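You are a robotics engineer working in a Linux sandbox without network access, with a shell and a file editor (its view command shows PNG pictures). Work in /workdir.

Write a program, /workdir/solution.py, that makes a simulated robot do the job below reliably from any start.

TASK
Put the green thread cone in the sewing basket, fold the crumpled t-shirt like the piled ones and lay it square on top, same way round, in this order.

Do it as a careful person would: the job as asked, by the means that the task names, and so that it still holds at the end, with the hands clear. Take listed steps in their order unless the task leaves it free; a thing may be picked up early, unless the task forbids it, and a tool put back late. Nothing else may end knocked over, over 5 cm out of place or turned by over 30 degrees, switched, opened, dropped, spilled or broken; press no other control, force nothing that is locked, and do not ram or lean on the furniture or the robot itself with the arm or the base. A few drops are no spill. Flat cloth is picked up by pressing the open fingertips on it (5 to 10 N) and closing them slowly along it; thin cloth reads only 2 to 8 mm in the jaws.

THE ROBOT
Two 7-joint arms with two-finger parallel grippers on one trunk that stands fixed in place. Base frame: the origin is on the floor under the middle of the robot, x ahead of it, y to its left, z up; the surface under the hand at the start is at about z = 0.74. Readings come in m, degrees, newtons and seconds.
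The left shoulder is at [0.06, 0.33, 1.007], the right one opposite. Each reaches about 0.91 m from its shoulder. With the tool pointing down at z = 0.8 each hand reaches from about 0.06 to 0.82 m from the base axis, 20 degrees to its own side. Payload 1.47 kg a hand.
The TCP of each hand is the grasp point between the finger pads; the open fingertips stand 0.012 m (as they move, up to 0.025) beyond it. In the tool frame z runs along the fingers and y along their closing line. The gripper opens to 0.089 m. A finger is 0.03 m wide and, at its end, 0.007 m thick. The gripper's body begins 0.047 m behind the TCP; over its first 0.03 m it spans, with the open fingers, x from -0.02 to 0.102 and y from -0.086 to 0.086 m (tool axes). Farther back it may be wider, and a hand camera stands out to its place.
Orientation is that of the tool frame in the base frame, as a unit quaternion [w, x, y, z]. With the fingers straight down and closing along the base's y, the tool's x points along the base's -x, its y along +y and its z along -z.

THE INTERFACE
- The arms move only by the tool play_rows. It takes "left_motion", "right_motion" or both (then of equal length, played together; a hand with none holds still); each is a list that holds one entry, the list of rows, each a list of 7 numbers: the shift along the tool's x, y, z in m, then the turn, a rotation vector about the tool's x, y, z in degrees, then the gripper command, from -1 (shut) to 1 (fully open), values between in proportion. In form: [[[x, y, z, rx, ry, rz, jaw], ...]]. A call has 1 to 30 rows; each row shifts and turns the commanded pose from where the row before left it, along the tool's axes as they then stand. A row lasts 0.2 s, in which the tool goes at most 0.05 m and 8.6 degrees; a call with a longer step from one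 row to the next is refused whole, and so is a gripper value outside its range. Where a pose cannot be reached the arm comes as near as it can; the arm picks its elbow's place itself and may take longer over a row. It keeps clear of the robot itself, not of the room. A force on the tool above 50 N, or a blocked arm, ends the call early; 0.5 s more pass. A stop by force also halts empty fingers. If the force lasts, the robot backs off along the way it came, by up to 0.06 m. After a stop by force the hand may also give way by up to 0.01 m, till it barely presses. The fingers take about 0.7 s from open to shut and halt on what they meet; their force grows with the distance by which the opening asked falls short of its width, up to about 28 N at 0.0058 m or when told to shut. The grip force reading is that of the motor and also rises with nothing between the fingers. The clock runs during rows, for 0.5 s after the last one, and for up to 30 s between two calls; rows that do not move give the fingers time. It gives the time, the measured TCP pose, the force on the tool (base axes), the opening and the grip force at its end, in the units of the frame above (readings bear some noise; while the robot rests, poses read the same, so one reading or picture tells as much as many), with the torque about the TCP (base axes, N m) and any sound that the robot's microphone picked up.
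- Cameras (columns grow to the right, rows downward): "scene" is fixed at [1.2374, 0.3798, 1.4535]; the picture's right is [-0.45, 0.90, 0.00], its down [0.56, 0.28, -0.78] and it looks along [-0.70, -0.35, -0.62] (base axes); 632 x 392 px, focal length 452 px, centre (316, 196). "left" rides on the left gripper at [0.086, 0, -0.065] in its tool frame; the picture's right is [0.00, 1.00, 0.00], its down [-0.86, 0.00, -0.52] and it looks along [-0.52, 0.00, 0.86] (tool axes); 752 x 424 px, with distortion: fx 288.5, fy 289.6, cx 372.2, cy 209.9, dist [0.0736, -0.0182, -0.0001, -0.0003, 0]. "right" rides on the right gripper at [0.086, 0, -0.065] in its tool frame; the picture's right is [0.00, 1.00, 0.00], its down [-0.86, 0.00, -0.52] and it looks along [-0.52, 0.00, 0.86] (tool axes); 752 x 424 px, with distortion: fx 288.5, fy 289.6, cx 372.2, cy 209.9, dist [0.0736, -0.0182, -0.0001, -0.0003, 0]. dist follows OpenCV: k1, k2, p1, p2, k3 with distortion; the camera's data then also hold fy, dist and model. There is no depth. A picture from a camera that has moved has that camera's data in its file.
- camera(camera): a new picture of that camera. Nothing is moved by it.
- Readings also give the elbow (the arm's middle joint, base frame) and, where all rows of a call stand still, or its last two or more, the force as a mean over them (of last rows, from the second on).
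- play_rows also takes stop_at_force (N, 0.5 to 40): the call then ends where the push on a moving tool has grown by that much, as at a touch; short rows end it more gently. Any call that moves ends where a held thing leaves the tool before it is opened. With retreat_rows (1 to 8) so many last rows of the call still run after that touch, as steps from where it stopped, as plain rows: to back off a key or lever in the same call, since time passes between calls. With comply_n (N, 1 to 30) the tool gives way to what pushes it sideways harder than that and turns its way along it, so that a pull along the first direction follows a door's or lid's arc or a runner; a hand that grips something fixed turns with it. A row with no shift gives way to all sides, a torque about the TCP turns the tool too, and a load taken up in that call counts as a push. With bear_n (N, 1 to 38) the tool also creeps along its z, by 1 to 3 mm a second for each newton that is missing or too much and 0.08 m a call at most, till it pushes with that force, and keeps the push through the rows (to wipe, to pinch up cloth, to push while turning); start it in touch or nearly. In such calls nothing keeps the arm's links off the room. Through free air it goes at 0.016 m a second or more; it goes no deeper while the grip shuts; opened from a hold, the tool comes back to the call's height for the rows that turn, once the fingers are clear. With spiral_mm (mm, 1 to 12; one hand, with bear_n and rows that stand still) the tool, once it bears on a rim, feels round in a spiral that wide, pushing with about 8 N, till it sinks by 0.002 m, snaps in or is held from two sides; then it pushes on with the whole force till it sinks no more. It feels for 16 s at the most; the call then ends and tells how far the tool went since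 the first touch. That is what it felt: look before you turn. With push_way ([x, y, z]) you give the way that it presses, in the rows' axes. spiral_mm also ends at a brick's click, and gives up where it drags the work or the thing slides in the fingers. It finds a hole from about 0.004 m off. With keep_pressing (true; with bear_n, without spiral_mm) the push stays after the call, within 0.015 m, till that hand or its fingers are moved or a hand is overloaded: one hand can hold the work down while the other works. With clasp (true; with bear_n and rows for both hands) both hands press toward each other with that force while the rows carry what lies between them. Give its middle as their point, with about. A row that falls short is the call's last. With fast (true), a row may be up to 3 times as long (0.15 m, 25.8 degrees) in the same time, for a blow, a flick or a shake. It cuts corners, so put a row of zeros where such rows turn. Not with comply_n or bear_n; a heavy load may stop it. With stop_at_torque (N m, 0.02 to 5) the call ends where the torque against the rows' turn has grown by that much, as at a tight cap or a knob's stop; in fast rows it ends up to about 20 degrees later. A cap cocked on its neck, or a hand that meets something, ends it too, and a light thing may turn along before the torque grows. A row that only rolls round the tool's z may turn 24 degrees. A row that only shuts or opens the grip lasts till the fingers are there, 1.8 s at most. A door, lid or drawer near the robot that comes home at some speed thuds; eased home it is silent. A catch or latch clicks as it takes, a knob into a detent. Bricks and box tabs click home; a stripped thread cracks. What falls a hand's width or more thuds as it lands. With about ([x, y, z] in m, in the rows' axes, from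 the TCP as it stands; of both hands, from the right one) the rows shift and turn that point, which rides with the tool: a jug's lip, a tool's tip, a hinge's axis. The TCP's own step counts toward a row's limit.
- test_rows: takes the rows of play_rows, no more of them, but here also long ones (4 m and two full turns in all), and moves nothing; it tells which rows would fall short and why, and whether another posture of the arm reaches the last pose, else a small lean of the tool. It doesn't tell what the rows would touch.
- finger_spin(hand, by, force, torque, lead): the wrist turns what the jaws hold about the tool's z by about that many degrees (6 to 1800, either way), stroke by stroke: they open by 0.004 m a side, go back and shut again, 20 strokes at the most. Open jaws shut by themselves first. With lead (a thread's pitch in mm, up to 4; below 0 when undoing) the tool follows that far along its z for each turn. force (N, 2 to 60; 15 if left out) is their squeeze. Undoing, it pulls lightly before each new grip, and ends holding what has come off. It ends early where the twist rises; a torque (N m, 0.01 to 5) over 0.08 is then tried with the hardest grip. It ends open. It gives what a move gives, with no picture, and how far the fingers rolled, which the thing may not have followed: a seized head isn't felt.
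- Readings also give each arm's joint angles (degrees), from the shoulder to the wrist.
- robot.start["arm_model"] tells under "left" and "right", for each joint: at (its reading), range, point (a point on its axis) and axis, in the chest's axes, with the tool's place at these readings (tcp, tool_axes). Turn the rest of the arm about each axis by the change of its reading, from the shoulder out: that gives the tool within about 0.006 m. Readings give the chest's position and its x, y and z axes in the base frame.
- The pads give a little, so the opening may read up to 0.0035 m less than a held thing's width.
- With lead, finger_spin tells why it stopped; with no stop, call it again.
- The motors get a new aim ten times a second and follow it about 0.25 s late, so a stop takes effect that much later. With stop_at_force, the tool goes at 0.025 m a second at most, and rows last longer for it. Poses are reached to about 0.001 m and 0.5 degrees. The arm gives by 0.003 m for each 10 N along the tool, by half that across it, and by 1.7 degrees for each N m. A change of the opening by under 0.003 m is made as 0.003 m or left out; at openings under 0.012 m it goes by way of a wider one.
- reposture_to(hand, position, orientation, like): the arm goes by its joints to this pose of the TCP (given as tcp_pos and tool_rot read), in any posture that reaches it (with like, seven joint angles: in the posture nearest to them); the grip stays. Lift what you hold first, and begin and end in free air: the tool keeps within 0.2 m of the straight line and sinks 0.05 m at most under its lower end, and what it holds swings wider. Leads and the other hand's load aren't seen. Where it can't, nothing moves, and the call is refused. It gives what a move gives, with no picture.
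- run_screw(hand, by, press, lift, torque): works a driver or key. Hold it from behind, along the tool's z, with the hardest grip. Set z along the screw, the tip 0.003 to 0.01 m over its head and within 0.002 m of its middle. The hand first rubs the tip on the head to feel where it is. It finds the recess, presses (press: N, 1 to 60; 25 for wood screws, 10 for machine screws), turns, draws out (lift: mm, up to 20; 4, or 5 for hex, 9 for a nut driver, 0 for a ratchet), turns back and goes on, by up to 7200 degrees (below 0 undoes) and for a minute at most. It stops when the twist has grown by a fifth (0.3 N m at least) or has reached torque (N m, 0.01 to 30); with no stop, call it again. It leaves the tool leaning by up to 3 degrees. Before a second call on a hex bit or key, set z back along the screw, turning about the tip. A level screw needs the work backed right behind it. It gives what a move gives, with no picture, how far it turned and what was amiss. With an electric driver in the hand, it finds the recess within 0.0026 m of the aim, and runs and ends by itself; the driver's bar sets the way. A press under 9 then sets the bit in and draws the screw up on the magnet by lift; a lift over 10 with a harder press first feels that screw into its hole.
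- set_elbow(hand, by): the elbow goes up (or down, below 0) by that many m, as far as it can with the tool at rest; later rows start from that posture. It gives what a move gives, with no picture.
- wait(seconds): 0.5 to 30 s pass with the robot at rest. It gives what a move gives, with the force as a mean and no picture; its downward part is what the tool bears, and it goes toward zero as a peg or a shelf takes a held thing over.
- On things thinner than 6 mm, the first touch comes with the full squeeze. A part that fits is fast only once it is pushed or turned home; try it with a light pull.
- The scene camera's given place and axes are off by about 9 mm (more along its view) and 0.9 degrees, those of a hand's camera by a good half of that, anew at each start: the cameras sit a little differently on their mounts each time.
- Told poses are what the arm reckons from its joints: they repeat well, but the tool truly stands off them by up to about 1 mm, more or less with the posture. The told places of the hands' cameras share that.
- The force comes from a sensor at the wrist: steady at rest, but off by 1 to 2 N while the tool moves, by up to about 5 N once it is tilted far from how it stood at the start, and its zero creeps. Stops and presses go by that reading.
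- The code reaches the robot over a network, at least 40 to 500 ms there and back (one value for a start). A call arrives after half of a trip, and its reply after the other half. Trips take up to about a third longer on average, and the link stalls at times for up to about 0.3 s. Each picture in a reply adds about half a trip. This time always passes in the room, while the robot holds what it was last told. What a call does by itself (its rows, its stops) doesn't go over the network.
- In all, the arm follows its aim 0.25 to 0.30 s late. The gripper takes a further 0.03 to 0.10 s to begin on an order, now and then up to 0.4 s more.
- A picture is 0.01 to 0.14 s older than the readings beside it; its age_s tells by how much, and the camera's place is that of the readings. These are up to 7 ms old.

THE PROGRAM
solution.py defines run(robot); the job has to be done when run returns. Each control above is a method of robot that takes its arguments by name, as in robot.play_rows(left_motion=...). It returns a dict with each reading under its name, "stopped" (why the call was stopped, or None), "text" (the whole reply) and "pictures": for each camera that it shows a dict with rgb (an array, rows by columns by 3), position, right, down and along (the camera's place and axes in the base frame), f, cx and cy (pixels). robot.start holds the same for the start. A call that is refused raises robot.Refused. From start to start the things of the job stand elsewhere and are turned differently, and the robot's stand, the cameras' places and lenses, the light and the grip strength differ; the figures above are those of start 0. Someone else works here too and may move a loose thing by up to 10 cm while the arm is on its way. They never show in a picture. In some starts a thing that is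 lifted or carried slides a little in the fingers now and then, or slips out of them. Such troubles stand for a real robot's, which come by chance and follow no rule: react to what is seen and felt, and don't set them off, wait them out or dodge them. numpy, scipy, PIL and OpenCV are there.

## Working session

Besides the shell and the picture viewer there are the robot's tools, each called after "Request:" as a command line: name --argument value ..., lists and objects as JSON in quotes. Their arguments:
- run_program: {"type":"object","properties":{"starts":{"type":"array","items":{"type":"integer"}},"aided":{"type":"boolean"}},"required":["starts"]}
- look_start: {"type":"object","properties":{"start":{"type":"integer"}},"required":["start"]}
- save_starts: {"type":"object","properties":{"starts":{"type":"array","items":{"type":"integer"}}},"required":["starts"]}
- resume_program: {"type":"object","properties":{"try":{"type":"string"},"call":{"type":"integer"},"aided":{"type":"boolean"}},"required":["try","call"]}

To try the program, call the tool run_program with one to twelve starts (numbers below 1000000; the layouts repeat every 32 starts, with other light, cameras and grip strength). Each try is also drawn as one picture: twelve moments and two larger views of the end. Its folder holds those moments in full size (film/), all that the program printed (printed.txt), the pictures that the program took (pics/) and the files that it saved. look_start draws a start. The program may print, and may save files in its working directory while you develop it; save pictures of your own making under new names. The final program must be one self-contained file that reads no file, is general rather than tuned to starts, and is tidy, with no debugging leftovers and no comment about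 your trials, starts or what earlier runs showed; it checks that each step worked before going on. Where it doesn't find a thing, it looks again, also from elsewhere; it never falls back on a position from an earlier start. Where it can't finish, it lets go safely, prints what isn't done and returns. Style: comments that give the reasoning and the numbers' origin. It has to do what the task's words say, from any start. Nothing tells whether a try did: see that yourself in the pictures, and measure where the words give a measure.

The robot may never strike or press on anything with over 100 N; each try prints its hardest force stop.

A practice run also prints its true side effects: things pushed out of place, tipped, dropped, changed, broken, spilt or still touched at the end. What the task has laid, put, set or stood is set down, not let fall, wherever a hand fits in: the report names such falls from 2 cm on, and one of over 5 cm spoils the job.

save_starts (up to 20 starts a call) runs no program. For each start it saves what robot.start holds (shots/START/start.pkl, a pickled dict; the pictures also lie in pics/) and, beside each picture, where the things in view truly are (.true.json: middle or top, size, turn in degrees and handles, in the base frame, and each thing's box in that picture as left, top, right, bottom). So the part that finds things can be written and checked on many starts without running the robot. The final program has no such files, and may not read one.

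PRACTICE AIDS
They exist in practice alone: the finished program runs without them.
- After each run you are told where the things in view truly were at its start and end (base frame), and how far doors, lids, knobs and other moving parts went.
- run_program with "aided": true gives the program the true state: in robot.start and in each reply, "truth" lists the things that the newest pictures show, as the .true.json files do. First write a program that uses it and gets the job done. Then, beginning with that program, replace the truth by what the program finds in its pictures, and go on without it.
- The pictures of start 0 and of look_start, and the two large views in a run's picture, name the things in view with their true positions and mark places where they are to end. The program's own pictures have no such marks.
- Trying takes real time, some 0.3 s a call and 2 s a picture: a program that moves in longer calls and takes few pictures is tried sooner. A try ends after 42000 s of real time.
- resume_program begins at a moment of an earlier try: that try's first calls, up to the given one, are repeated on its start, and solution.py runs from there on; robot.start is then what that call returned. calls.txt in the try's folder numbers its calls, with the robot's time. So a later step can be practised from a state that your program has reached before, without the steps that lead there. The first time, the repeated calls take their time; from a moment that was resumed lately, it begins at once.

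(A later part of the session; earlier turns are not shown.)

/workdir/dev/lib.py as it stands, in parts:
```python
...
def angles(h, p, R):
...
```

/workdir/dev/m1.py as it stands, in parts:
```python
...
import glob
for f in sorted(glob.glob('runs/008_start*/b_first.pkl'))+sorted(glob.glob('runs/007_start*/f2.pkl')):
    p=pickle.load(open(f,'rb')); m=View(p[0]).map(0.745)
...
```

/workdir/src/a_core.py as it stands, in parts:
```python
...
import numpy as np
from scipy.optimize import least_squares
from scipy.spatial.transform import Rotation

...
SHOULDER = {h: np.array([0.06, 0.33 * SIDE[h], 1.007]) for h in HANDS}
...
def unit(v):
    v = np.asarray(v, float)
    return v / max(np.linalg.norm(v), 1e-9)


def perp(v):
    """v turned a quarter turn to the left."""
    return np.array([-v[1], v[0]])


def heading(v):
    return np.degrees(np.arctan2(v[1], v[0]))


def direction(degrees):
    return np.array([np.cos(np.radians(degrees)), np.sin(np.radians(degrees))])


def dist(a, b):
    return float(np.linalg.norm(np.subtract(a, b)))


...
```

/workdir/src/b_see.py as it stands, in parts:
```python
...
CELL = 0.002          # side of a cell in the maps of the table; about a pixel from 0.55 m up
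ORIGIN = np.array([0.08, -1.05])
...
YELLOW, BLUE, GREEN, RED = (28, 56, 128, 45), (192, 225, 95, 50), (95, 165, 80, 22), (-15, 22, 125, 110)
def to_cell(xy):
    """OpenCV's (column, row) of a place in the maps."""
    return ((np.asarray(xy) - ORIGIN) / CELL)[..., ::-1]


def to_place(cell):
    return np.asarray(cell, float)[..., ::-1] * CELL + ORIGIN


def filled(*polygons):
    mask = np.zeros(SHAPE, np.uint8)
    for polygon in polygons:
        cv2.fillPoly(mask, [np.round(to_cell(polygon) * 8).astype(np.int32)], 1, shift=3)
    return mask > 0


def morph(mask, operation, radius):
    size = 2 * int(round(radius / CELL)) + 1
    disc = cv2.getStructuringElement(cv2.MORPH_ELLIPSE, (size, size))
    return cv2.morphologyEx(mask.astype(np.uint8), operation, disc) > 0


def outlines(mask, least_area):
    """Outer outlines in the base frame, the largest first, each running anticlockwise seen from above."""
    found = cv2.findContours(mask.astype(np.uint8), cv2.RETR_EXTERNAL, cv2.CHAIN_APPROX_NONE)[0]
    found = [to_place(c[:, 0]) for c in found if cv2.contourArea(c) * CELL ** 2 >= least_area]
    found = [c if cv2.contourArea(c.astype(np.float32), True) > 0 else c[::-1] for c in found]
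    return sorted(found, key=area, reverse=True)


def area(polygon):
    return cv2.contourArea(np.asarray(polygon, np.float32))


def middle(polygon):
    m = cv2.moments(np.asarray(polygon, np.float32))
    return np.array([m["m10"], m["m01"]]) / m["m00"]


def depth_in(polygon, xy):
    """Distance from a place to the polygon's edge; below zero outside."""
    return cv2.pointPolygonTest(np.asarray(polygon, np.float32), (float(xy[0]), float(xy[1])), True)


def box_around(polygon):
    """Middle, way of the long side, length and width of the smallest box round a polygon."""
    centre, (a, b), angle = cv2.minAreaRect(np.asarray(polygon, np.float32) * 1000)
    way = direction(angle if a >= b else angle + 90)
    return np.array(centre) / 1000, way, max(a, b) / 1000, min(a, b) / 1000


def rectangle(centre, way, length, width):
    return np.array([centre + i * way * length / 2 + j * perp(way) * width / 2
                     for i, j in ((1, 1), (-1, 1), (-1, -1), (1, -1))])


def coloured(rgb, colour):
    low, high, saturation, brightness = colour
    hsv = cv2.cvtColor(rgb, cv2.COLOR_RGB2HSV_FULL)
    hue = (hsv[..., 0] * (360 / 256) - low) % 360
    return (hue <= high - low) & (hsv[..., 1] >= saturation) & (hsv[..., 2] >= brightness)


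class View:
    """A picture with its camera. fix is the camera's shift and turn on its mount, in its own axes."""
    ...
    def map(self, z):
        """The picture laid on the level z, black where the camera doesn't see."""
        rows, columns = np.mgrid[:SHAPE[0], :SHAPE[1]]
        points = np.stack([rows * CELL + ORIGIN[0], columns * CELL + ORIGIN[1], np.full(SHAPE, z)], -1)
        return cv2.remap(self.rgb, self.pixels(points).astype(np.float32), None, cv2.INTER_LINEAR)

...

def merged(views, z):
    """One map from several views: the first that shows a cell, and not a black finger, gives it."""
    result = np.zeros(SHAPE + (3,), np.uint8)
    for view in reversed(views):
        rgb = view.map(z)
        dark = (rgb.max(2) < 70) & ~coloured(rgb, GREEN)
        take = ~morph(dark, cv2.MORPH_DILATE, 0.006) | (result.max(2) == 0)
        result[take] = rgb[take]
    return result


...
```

View /workdir/dev/v.png

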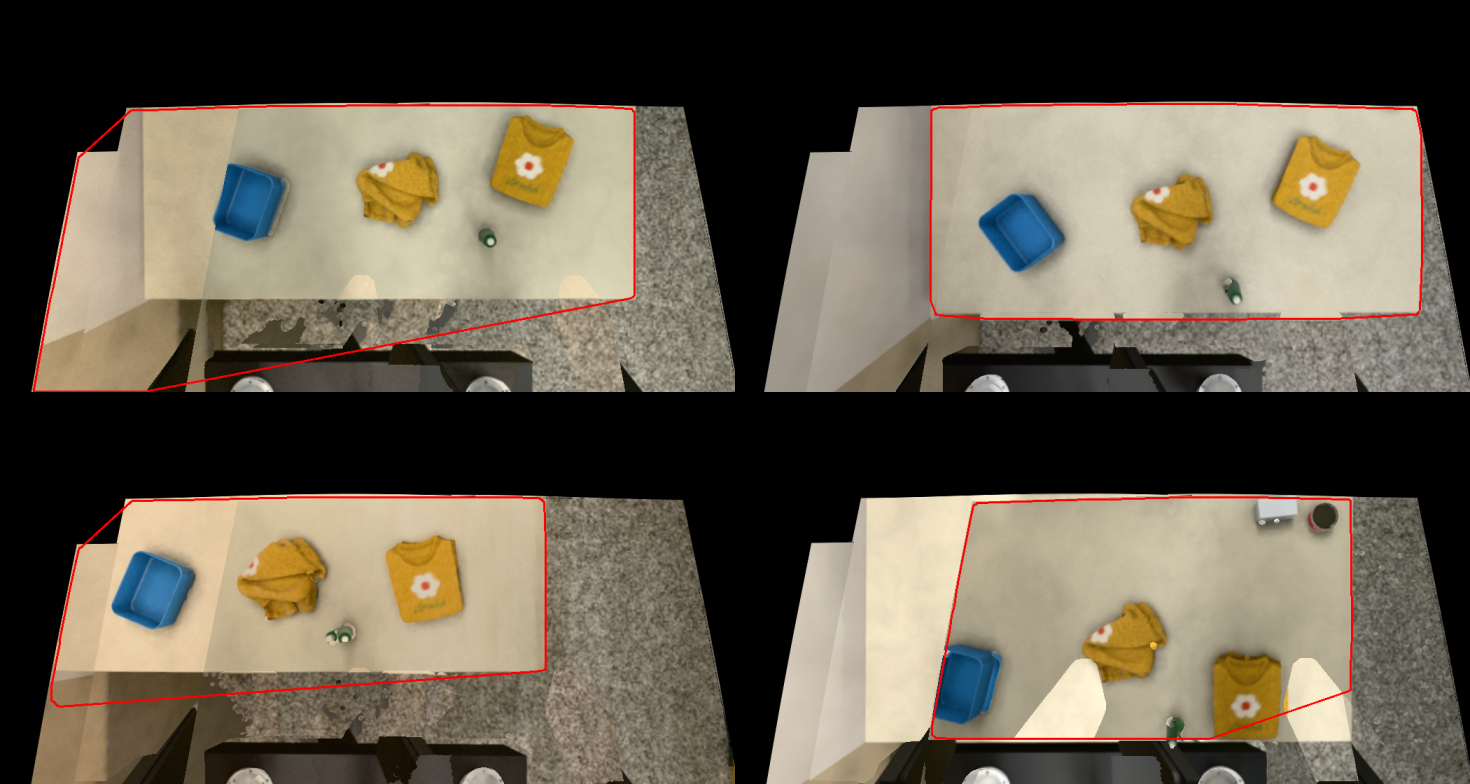

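View /workdir/dev/v2.png

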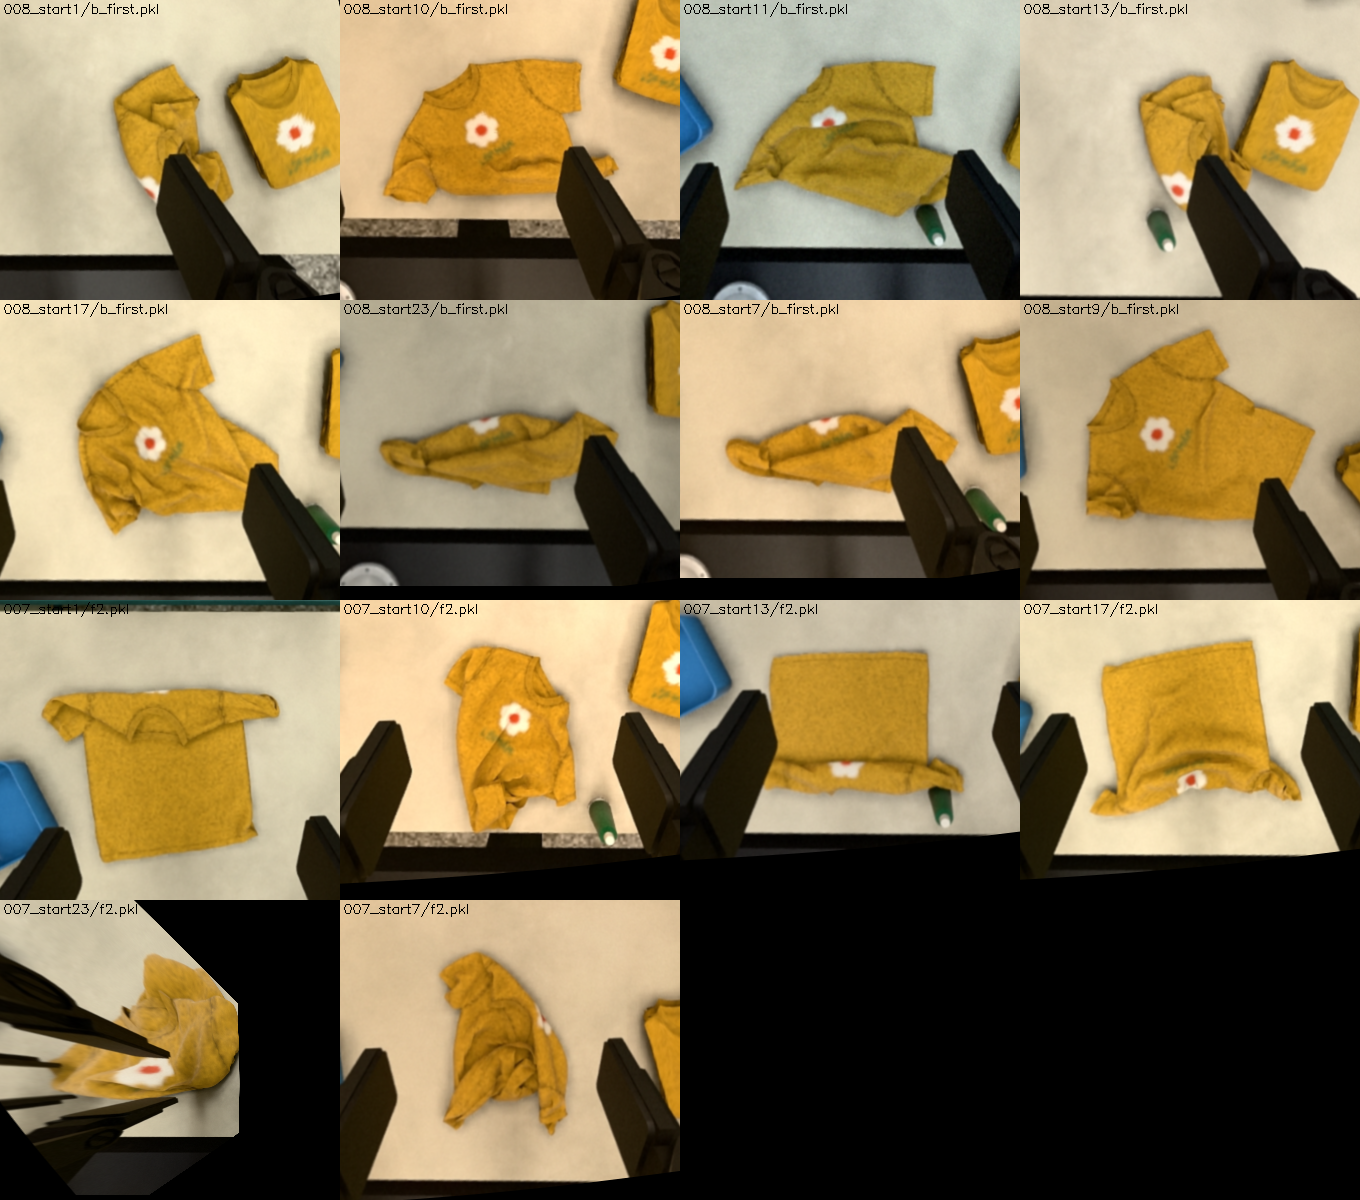

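```bash
cd /workdir && cat > dev/m2.py <<'EOF'
import sys,pickle,time,json,glob
exec(open('src/a_core.py').read()+open('src/b_see.py').read())
def near_edge(rgb, xy):
    hsv = cv2.cvtColor(rgb, cv2.COLOR_RGB2HSV_FULL)
    c, r = to_cell(xy).astype(int)
    band = hsv[:r, c - 150:c + 150]
    pale = (band[..., 1] < 110) & (band[..., 2] > 70)
    level = np.median(band[-60:, :, 2][pale[-60:]])
    top = (pale & (band[..., 2] > 0.78 * level)).mean(1)
    things = sum(coloured(rgb, k) for k in (YELLOW, BLUE, GREEN))[:r, c - 150:c + 150].mean(1)
    off = np.nonzero(top + things < 0.45)[0]
    return ORIGIN[0] + CELL * (off[-1] if len(off) else 0)
L={}
for s in range(32):
    st=pickle.load(open(f'shots/{s}/start.pkl','rb'))
    T=[]
    for f in glob.glob(f'shots/{s}/**/*.true.json',recursive=True):
        j=json.load(open(f)); T+= j if isinstance(j,list) else j.get('things',[])
    d={}
    for t in T: d.setdefault(t['name'],[]); d[t['name']]+= [t] if all(t.get('centre')!=u.get('centre') for u in d[t['name']]) else []
    if s==0: print({k:len(v) for k,v in d.items()})
    c=np.array(d['yellow t-shirt'][0]['centre'][:2])
    e=near_edge(View(st['pictures']['scene']).map(0.74),c)
    pile=max([t for k,v in d.items() if 'fold' in k or 'pile' in k for t in v if 'centre' in t],key=lambda t:t['centre'][2])
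    b=d['sewing basket'][0]; co=d['green thread cone'][0]
    L[s]=dict(edge=e,heap=c,pile=np.array(pile['centre'][:2]),pyaw=pile['yaw']+90,basket=np.array(b['centre'][:2]),byaw=b['yaw'],cone=np.array(co['centre'][:2]))
    P=rectangle(L[s]['pile'],direction(L[s]['pyaw']),.229,.189); B=rectangle(L[s]['basket'],direction(b['yaw']),.14,.18)
    print(s,'e%.2f'%e,'heap',c.round(2),'pile',L[s]['pile'].round(2),int(L[s]['pyaw']),'bask',L[s]['basket'].round(2),'cone',L[s]['cone'].round(2),'free %.2f y0 %.2f'%(B[:,1].min()-P[:,1].max(),(B[:,1].min()+P[:,1].max())/2),'rL %.2f rR %.2f'%(dist(L[s]['cone'],SHOULDER['left'][:2]),dist(L[s]['basket'],SHOULDER['right'][:2])),'cam',np.round(st['pictures']['scene']['position'],2))
pickle.dump(L,open('dev/layouts.pkl','wb'))
EOF
python3 dev/m2.py
```

```text
{'green thread cone': 1, 'tee basket': 1, 'yellow t-shirt': 1, 'sewing basket': 1}Traceback (most recent call last):
  File "/workdir/dev/m2.py", line 24, in <module>
    pile=max([t for k,v in d.items() if 'fold' in k or 'pile' in k for t in v if 'centre' in t],key=lambda t:t['centre'][2])
ValueError: max() iterable argument is empty
```

```bash
cd /workdir && ls shots/0 shots/0/pics dev && python3 -c "
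import json,glob
for f in glob.glob('shots/0/**/*.true.json',recursive=True): print(f, open(f).read()[:1500])
"
```

```text
dev:
aid.py
c1.py
k1.py
lib.py
m0.png
m1.png
m1.py
m2.png
m2.py
m3.png
mont.py
o1.py
show.py
t1.py
t2.py
t3.py
t4.py
t5.py
t6.py
v.png
v2.png

shots/0:
pics
start.pkl

shots/0/pics:
000_left.json
000_left.png
000_left.true.json
000_right.json
000_right.png
000_right.true.json
000_scene.json
000_scene.png
000_scene.true.json
shots/0/pics/000_scene.true.json {"time_s": 0.0, "things": [{"name": "green thread cone", "centre": [0.522, -0.333, 0.783], "size": [0.048, 0.048, 0.086], "yaw": -23.0, "tilt": 0, "foot_top_z": [0.74, 0.826], "box": [185, 162, 205, 196]}, {"name": "tee basket", "top": [0.62, 0.317, 0.744], "size": [0.132, 0.172], "yaw": -110.0}, {"name": "yellow t-shirt", "centre": [0.658, -0.097, 0.764], "corners": [[0.678, 0.023, 0.767], [0.577, 0.003, 0.752], [0.626, -0.199, 0.751], [0.746, -0.175, 0.741]], "top_z": 0.808, "own_corners": [[0.654, -0.067, 0.741], [0.64, -0.088, 0.741], [0.677, -0.148, 0.741], [0.579, -0.073, 0.747]], "lies_open": 0.24, "neck": [0.719, -0.103, 0.75], "box": [187, 208, 299, 277]}, {"name": "sewing basket", "centre": [0.62, 0.317, 0.765], "size": [0.14, 0.18, 0.05], "yaw": -110.0, "tilt": 0, "foot_top_z": [0.74, 0.79], "box": [378, 253, 487, 353]}]}
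shots/0/pics/000_right.true.json {"time_s": 0.0, "things": [{"name": "green thread cone", "centre": [0.522, -0.333, 0.783], "size": [0.048, 0.048, 0.086], "yaw": -23.0, "tilt": 0, "foot_top_z": [0.74, 0.826], "box": [559, 235, 631, 300]}, {"name": "tee basket", "top": [0.62, 0.317, 0.744], "size": [0.132, 0.172], "yaw": -110.0}, {"name": "yellow t-shirt", "centre": [0.658, -0.097, 0.764], "corners": [[0.678, 0.023, 0.767], [0.577, 0.003, 0.752], [0.626, -0.199, 0.751], [0.746, -0.175, 0.741]], "top_z": 0.808, "own_corners": [[0.654, -0.067, 0.741], [0.64, -0.088, 0.741], [0.677, -0.148, 0.741], [0.579, -0.073, 0.747]], "lies_open": 0.24, "neck": [0.719, -0.103, 0.75], "box": [625, 262, 772, 383]}, {"name": "sewing basket", "centre": [0.62, 0.317, 0.765], "size": [0.14, 0.18, 0.05], "yaw": -110.0, "tilt": 0, "foot_top_z": [0.74, 0.79]}]}
shots/0/pics/000_left.true.json {"time_s": 0.0, "things": [{"name": "green thread cone", "centre": [0.522, -0.333, 0.783], "size": [0.048, 0.048, 0.086], "yaw": -23.0, "tilt": 0, "foot_top_z": [0.74, 0.826]}, {"name": "tee basket", "top": [0.62, 0.317, 0.744], "size": [0.132, 0.172], "yaw": -110.0}, {"name": "yellow t-shirt", "centre": [0.658, -0.097, 0.764], "corners": [[0.678, 0.023, 0.767], [0.577, 0.003, 0.752], [0.626, -0.199, 0.751], [0.746, -0.175, 0.741]], "top_z": 0.808, "own_corners": [[0.654, -0.067, 0.741], [0.64, -0.088, 0.741], [0.677, -0.148, 0.741], [0.579, -0.073, 0.747]], "lies_open": 0.24, "neck": [0.719, -0.103, 0.75], "box": [90, 214, 265, 350]}, {"name": "sewing basket", "centre": [0.62, 0.317, 0.765], "size": [0.14, 0.18, 0.05], "yaw": -110.0, "tilt": 0, "foot_top_z": [0.74, 0.79], "box": [400, 198, 558, 335]}]}
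```

```bash
cd /workdir && python3 - <<'EOF'
s=open('dev/m2.py').read()
s=s.replace("""    pile=max([t for k,v in d.items() if 'fold' in k or 'pile' in k for t in v if 'centre' in t],key=lambda t:t['centre'][2])
""","""    m=View(st['pictures']['scene']).map(0.775); os_=[o for o in outlines(morph(coloured(m,YELLOW),cv2.MORPH_OPEN,0.01),0.02) if area(o)<0.09 and 0.15<dist(middle(o),c)<0.6 and middle(o)[1]<c[1]]
    o=min(os_,key=lambda o:dist(middle(o),c)) if os_ else rectangle(c+[0,-0.38],np.array([1.,0]),.229,.189); cc,w,_,_=box_around(o); w=w*np.sign(w[0])
    pile=dict(centre=cc,yaw=heading(w)-90)
""")
open('dev/m2.py','w').write(s)
EOF
python3 dev/m2.py
```

```text
{'green thread cone': 1, 'tee basket': 1, 'yellow t-shirt': 1, 'sewing basket': 1}
0 e0.38 heap [ 0.66 -0.1 ] pile [ 0.77 -0.42] -23 bask [0.62 0.32] cone [ 0.52 -0.33] free 0.51 y0 -0.03 rL 0.81 rR 0.86 cam [1.24 0.38 1.45]
1 e0.19 heap [0.51 0.04] pile [ 0.47 -0.41] 23 bask [0.51 0.4 ] cone [ 0.28 -0.22] free 0.58 y0 0.01 rL 0.59 rR 0.86 cam [0.81 0.49 1.65]
2 e0.36 heap [0.59 0.04] pile [ 0.63 -0.27] -18 bask [0.7  0.49] cone [0.44 0.01] free 0.54 y0 0.13 rL 0.49 rR 1.04 cam [1.04 0.69 1.51]
3 e0.28 heap [ 0.6  -0.01] pile [ 0.6  -0.39] 0 bask [0.5 0.4] cone [ 0.37 -0.27] free 0.59 y0 -0.00 rL 0.67 rR 0.85 cam [ 1.18 -0.39  1.8 ]
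4 e0.21 heap [ 0.53 -0.11] pile [ 0.53 -0.49] 0 bask [0.38 0.29] cone [ 0.39 -0.33] free 0.61 y0 -0.09 rL 0.73 rR 0.69 cam [1.09 0.08 1.34]
5 e0.25 heap [ 0.53 -0.05] pile [ 0.53 -0.43] 0 bask [0.46 0.34] cone [ 0.41 -0.25] free 0.58 y0 -0.05 rL 0.68 rR 0.78 cam [ 1.08 -0.08  1.42]
6 e0.23 heap [ 0.48 -0.12] pile [ 0.48 -0.5 ] 0 bask [0.42 0.34] cone [ 0.34 -0.37] free 0.63 y0 -0.09 rL 0.76 rR 0.76 cam [ 1.11 -0.    1.44]
7 e0.18 heap [0.51 0.04] pile [ 0.51 -0.34] 0 bask [0.41 0.45] cone [ 0.24 -0.26] free 0.61 y0 0.06 rL 0.62 rR 0.85 cam [ 0.81 -0.49  1.95]
8 e0.26 heap [0.55 0.07] pile [ 0.58 -0.29] 23 bask [0.53 0.51] cone [ 0.38 -0.02] free 0.58 y0 0.13 rL 0.48 rR 0.96 cam [0.89 0.68 1.54]
9 e0.19 heap [ 0.48 -0.05] pile [ 0.36 -0.38] 40 bask [0.46 0.39] cone [ 0.28 -0.18] free 0.55 y0 0.04 rL 0.56 rR 0.83 cam [ 0.96 -0.73  1.55]
10 e0.25 heap [ 0.5  -0.03] pile [ 0.5  -0.41] 0 bask [0.59 0.44] cone [ 0.29 -0.2 ] free 0.67 y0 0.01 rL 0.58 rR 0.93 cam [ 0.85 -0.48  1.48]
11 e0.21 heap [0.45 0.11] pile [ 0.45 -0.27] 0 bask [0.47 0.48] cone [ 0.26 -0.04] free 0.55 y0 0.10 rL 0.43 rR 0.91 cam [ 0.84 -0.25  1.52]
12 e0.19 heap [ 0.46 -0.04] pile [ 0.43 -0.48] 11 bask [0.47 0.28] cone [ 0.4  -0.27] free 0.55 y0 -0.09 rL 0.69 rR 0.74 cam [1.11 0.1  1.42]
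13 e0.19 heap [ 0.45 -0.04] pile [ 0.55 -0.39] -22 bask [0.53 0.37] cone [ 0.35 -0.14] free 0.53 y0 0.00 rL 0.56 rR 0.84 cam [0.89 0.24 1.65]
14 e0.40 heap [ 0.6 -0.1] pile [ 0.6  -0.48] 0 bask [0.67 0.3 ] cone [ 0.57 -0.29] free 0.61 y0 -0.09 rL 0.80 rR 0.88 cam [ 0.94 -0.53  1.5 ]
15 e0.20 heap [ 0.51 -0.07] pile [ 0.45 -0.43] 72 bask [0.36 0.36] cone [ 0.37 -0.23] free 0.57 y0 -0.01 rL 0.64 rR 0.75 cam [0.98 0.31 1.41]
16 e0.19 heap [ 0.48 -0.08] pile [ 0.48 -0.46] 0 bask [0.37 0.37] cone [ 0.24 -0.21] free 0.64 y0 -0.04 rL 0.57 rR 0.77 cam [-0.1  -0.37  1.61]
17 e0.20 heap [0.5  0.02] pile [ 0.56 -0.35] -4 bask [0.44 0.45] cone [ 0.33 -0.26] free 0.60 y0 0.05 rL 0.65 rR 0.87 cam [0.93 0.27 1.63]
18 e0.32 heap [ 0.62 -0.15] pile [ 0.57 -0.52] 10 bask [0.7  0.24] cone [ 0.51 -0.33] free 0.55 y0 -0.13 rL 0.79 rR 0.86 cam [ 1.05 -0.08  1.68]
19 e0.23 heap [ 0.55 -0.18] pile [ 0.55 -0.56] 0 bask [0.52 0.23] cone [ 0.36 -0.37] free 0.61 y0 -0.16 rL 0.76 rR 0.72 cam [ 0.83 -0.51  1.57]
20 e0.28 heap [ 0.59 -0.15] pile [ 0.49 -0.48] 3 bask [0.58 0.27] cone [ 0.41 -0.26] free 0.57 y0 -0.10 rL 0.69 rR 0.79 cam [0.78 0.43 1.63]
21 e0.42 heap [ 0.7  -0.11] pile [ 0.69 -0.51] -6 bask [0.59 0.29] cone [ 0.57 -0.36] free 0.61 y0 -0.10 rL 0.85 rR 0.82 cam [1.02 0.39 1.54]
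22 e0.28 heap [ 0.59 -0.21] pile [ 0.59 -0.59] 0 bask [0.53 0.21] cone [ 0.37 -0.36] free 0.59 y0 -0.20 rL 0.76 rR 0.72 cam [ 1.19 -0.1   1.36]
23 e0.20 heap [0.49 0.12] pile [ 0.49 -0.26] 0 bask [0.5  0.48] cone [ 0.28 -0.1 ] free 0.54 y0 0.10 rL 0.48 rR 0.93 cam [ 1.   -0.41  1.86]
24 e0.38 heap [ 0.62 -0.12] pile [ 0.7  -0.45] -29 bask [0.62 0.27] cone [ 0.51 -0.31] free 0.48 y0 -0.08 rL 0.78 rR 0.82 cam [1.04 0.26 1.6 ]
25 e0.16 heap [ 0.52 -0.13] pile [ 0.52 -0.51] 0 bask [0.35 0.29] cone [ 0.29 -0.34] free 0.61 y0 -0.11 rL 0.71 rR 0.69 cam [1.05 0.01 1.39]
26 e0.37 heap [0.66 0.22] pile [ 0.61 -0.13] -78 bask [0.62 0.58] cone [0.51 0.06] free 0.48 y0 0.24 rL 0.52 rR 1.07 cam [-0.07  0.78  1.44]
27 e0.23 heap [0.5  0.08] pile [ 0.5 -0.3] 0 bask [0.45 0.55] cone [ 0.31 -0.19] free 0.68 y0 0.13 rL 0.58 rR 0.96 cam [ 0.9  -0.15  1.63]
28 e0.24 heap [ 0.49 -0.11] pile [ 0.49 -0.49] 0 bask [0.57 0.34] cone [ 0.34 -0.31] free 0.65 y0 -0.07 rL 0.69 rR 0.84 cam [ 0.83 -0.31  1.68]Traceback (most recent call last):
  File "/workdir/dev/m2.py", line 27, in <module>
    b=d['sewing basket'][0]; co=d['green thread cone'][0]
      ~^^^^^^^^^^^^^^^^^
KeyError: 'sewing basket'
```

```bash
cd /workdir && python3 - <<'EOF'
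s=open('src/b_see.py').read()
i=s.index('def merged(views, z):')
s=s[:i]+'''def near_edge(rgb, xy):
    """The x of the table's near edge: going from a place toward the robot, where the pale, smooth top ends."""
    column, row = to_cell(xy).astype(int)
    band = np.ascontiguousarray(rgb[:row, column - 150:column + 150])
    hsv = cv2.cvtColor(band, cv2.COLOR_RGB2HSV_FULL)
    pale = (hsv[..., 1] < 110) & (hsv[..., 2] > 70)
    level = np.median(hsv[-60:, :, 2][pale[-60:]])
    top = pale & (hsv[..., 2] > 0.78 * level)
    for colour in (YELLOW, BLUE, GREEN):
        top |= coloured(band, colour)
    off = np.nonzero(top.mean(1) < 0.45)[0]
    return ORIGIN[0] + CELL * (off[-1] if len(off) else 0)


def patches(rgb, colour, least_area):
    """Outlines of a colour in a map; specks are dropped, and seams and shadows closed."""
    mask = morph(coloured(rgb, colour), cv2.MORPH_CLOSE, 0.004)
    return outlines(morph(mask, cv2.MORPH_OPEN, 0.004), least_area)


def mark_on(rgb, outline, colour, least):
    """The middle of what is printed in a colour within an outline, if it has so many cells."""
    cells = np.argwhere(coloured(rgb, colour) & morph(filled(outline), cv2.MORPH_DILATE, 0.01))
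    return to_place(np.median(cells, 0)[::-1]) if len(cells) >= least else None
'''
open('src/b_see.py','w').write(s)
s=open('src/a_core.py').read()
s=s.replace("from scipy.optimize import least_squares\n","from scipy.ndimage import gaussian_filter1d\nfrom scipy.optimize import least_squares\nfrom scipy.spatial import cKDTree\n")
open('src/a_core.py','w').write(s)
EOF
cat > src/c_shirt.py <<'EOF'


# ----------------------------------------------------------------- the shirt

# The flat shirt as the hand camera measures it, in m from the middle of the hem
# (up the shirt, across it): hem corner, armpit, the cuff's two corners, neck.
HEM, ARMPIT, CUFF, SLEEVE, NECK = np.array([(0.0, 0.153), (0.225, 0.155), (0.208, 0.189), (0.283, 0.236),
                                            (0.400, 0.055)])
LENGTH = NECK[0]
FLOWER = np.array([0.278, 0.0])
PATTERN = np.array([p * (1, -1) for p in (HEM, ARMPIT, CUFF, SLEEVE, NECK)] + [NECK, SLEEVE, CUFF, ARMPIT, HEM])


def sampled(polygon, step):
    """Evenly spaced points round an anticlockwise polygon, and their outward normals."""
    closed = np.vstack([polygon, polygon[:1]])
    run = np.r_[0, np.cumsum(np.linalg.norm(np.diff(closed, axis=0), axis=1))]
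    at = np.arange(step / 2, run[-1], step)
    points = np.stack([np.interp(at, run, closed[:, i]) for i in (0, 1)], 1)
    along = np.roll(points, -1, 0) - np.roll(points, 1, 0)
    along /= np.maximum(np.linalg.norm(along, axis=1, keepdims=True), 1e-9)
    return points, along[:, ::-1] * (1, -1)


class Frame:
    """Places on the table by their distance from an origin, along a way and to its left."""

    def __init__(self, origin, angle):
        self.origin, self.angle = np.array(origin, float), angle
        self.up = direction(angle)
        self.left = perp(self.up)

    def turned(self, local):
        return np.asarray(local, float) @ np.array([self.up, self.left])

    def place(self, local):
        return self.origin + self.turned(local)

    def local(self, xy):
        return (np.asarray(xy, float) - self.origin) @ np.array([self.up, self.left]).T


class Corner:
    """A corner of the cloth's outline. share is the part of a disc round it that is cloth: 1/4 at a right angle."""

    def __init__(self, xy, inward, share):
        self.xy, self.inward, self.share = xy, inward, share


class Cloth:
    """The shirt as it lies: its outline, its corners and, if it shows, the red dot of its print."""

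    def __init__(self, outline, dot):
        self.outline, self.dot = outline, dot
        self.mask = filled(outline)
        self.points, self.normals = sampled(gaussian_filter1d(outline, 2.0, axis=0, mode="wrap"), 0.004)
        self.inside = to_place(np.argwhere(self.mask[::2, ::2])[:, ::-1] * 2)
        self.corners = self.find_corners()

    def find_corners(self, radius=0.03):
        near = cKDTree(self.inside).query_ball_point(self.points, radius)
        share = np.array([len(n) for n in near]) * (2 * CELL) ** 2 / (np.pi * radius ** 2)
        corners = []
        for i in np.argsort(share):
            xy = self.points[i]
            # The print's white petals make a false notch where they lie on the edge.
            on_print = self.dot is not None and dist(xy, self.dot) < 0.045
            if share[i] < 0.42 and not on_print and all(dist(xy, c.xy) > 0.035 for c in corners):
                corners.append(Corner(xy, unit(self.inside[near[i]].mean(0) - xy), share[i]))
        return corners

    def corner_near(self, xy, within):
        close = [c for c in self.corners if dist(c.xy, xy) < within]
        return min(close, key=lambda c: dist(c.xy, xy)) if close else None

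    def spread(self):
        """The greatest distance across the cloth."""
        hull = cv2.convexHull(self.outline.astype(np.float32))[:, 0]
        return float(np.linalg.norm(hull[:, None] - hull[None], axis=2).max())


class Fit:
    """The flat pattern laid over the cloth so that as much of its edge as possible runs along the cloth's."""

    STEP = 0.008
    points, normals = sampled(PATTERN, STEP)

    def __init__(self, cloth):
        self.cloth = cloth
        # An edge point counts as near only if it also faces the same way.
        self.tree = cKDTree(np.c_[cloth.points, 0.015 * cloth.normals])
        self.frame = max((self.refined(frame) for frame in self.guesses()), key=self.score)
        self.on_edge = self.matches(self.frame)
        self.matched = self.on_edge.sum() * self.STEP
        self.outside = self.area_outside(self.frame)

    def guesses(self):
        """Each pair of like-facing edge points votes for a place of the pattern, at each of 72 angles."""
        centre = np.array([0.55 * LENGTH, 0.0])
        low = middle(self.cloth.outline) - 0.3
        votes = []
        for angle in range(0, 360, 5):
            frame = Frame((0, 0), angle)
            i, j = np.nonzero(frame.turned(self.normals) @ self.cloth.normals.T > 0.94)
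            cells = (self.cloth.points[j] - frame.turned(self.points - centre)[i] - low) / 0.01
            count = np.histogram2d(*cells.T, bins=60, range=[(0, 60)] * 2)[0].astype(np.float32)
            count = cv2.GaussianBlur(count, (0, 0), 0.8)
            peaks = np.argwhere((count == cv2.dilate(count, np.ones((5, 5)))) & (count > 0.6 * count.max()))
            votes += [(count[tuple(p)], low + 0.01 * (p + 0.5) - frame.turned(centre), angle) for p in peaks]
        votes.sort(key=lambda vote: -vote[0])
        return [Frame(origin, angle) for _, origin, angle in votes[:60]]

    def nearest(self, frame):
        return self.tree.query(np.c_[frame.place(self.points), 0.015 * frame.turned(self.normals)])

    def refined(self, frame):
        for reach in (0.016, 0.013, 0.010, 0.008, 0.008):
            apart, j = self.nearest(frame)
            weight = 1 / (1 + (apart / reach) ** 4)
            arm, normal = frame.turned(self.points), frame.turned(self.normals)
            A = np.c_[normal, arm[:, 0] * normal[:, 1] - arm[:, 1] * normal[:, 0]]
            miss = ((self.cloth.points[j] - frame.origin - arm) * normal).sum(1)
            step = np.linalg.solve(A.T @ (A * weight[:, None]) + np.diag([0.5, 0.5, 0.02]), A.T @ (miss * weight))
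            frame = Frame(frame.origin + step[:2], frame.angle + np.degrees(step[2]))
        return frame

    def matches(self, frame):
        return self.nearest(frame)[0] < 0.011

    def area_outside(self, frame):
        """Cloth more than 0.01 m outside of the pattern, in square metres."""
        local = frame.local(self.cloth.inside[::4])
        apart, j = cKDTree(self.points).query(local)
        out = (apart > 0.01) & (((local - self.points[j]) * self.normals[j]).sum(1) > 0)
        return out.sum() * 4 * (2 * CELL) ** 2

    def shows_print(self, frame):
        return self.cloth.dot is not None and dist(self.cloth.dot, frame.place(FLOWER)) < 0.03

    def score(self, frame):
        edge = (1 / (1 + (self.nearest(frame)[0] / 0.01) ** 4)).sum() * self.STEP
        return edge - 15 * self.area_outside(frame) + 0.15 * self.shows_print(frame)

    def share(self, where):
        """The part of the pattern's edge, where a condition on (up, across) holds, that was found."""
        return self.on_edge[where(*self.points.T)].mean()

    def corner(self, landmark, side, within=0.04):
        return self.cloth.corner_near(self.frame.place(landmark * (1, side)), within)
EOF
cat > dev/f1.py <<'EOF'
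import sys,pickle,time,glob
exec(''.join(open('src/%s.py'%n).read() for n in ('a_core','b_see','c_shirt')))
ims=[]
files=sys.argv[1:] or [f for f in sorted(glob.glob('runs/008_start*/b_first.pkl'))+sorted(glob.glob('runs/007_start*/f2.pkl')) if '007_start23' not in f]
for f in files:
    p=pickle.load(open(f,'rb')); m=View(p[0]).map(0.745)
    c=np.array([t for t in p[1] if t['name']=='yellow t-shirt'][0]['centre'][:2]); cc=to_cell(c).astype(int)
    o=max(patches(m,YELLOW,0.005),key=lambda o:depth_in(o,c))
    t=time.time(); cl=Cloth(o,mark_on(m,o,RED,15)); ft=Fit(cl); t=time.time()-t
    m=m.copy()
    P=to_cell(ft.frame.place(ft.points))
    for q,ok in zip(P,ft.on_edge): cv2.circle(m,tuple(q.astype(int)),1,(0,160,0) if ok else (255,0,0),-1)
    for k in cl.corners: cv2.circle(m,tuple(to_cell(k.xy+0.02*k.inward).astype(int)),4,(0,0,255) if k.share<0.33 else (0,200,255),1)
    m=np.pad(m,((200,200),(200,200),(0,0)))[cc[1]+50:cc[1]+350,cc[0]+30:cc[0]+370][::-1,::-1,::-1].copy()
    cv2.putText(m,f[5:-4]+' %.1fs'%t,(3,13),0,0.45,(0,0,0),1); cv2.putText(m,'m%.2f out%.4f s%.2f a%.3f d%.2f'%(ft.matched,ft.outside,ft.score(ft.frame),area(o),cl.spread()),(3,28),0,0.45,(0,0,0),1); ims.append(m)
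while len(ims)%4: ims.append(ims[0]*0)
cv2.imwrite('dev/v2.png',np.vstack([np.hstack(ims[i:i+4]) for i in range(0,len(ims),4)]))
EOF
python3 dev/f1.py
```

```text
(no output)
```

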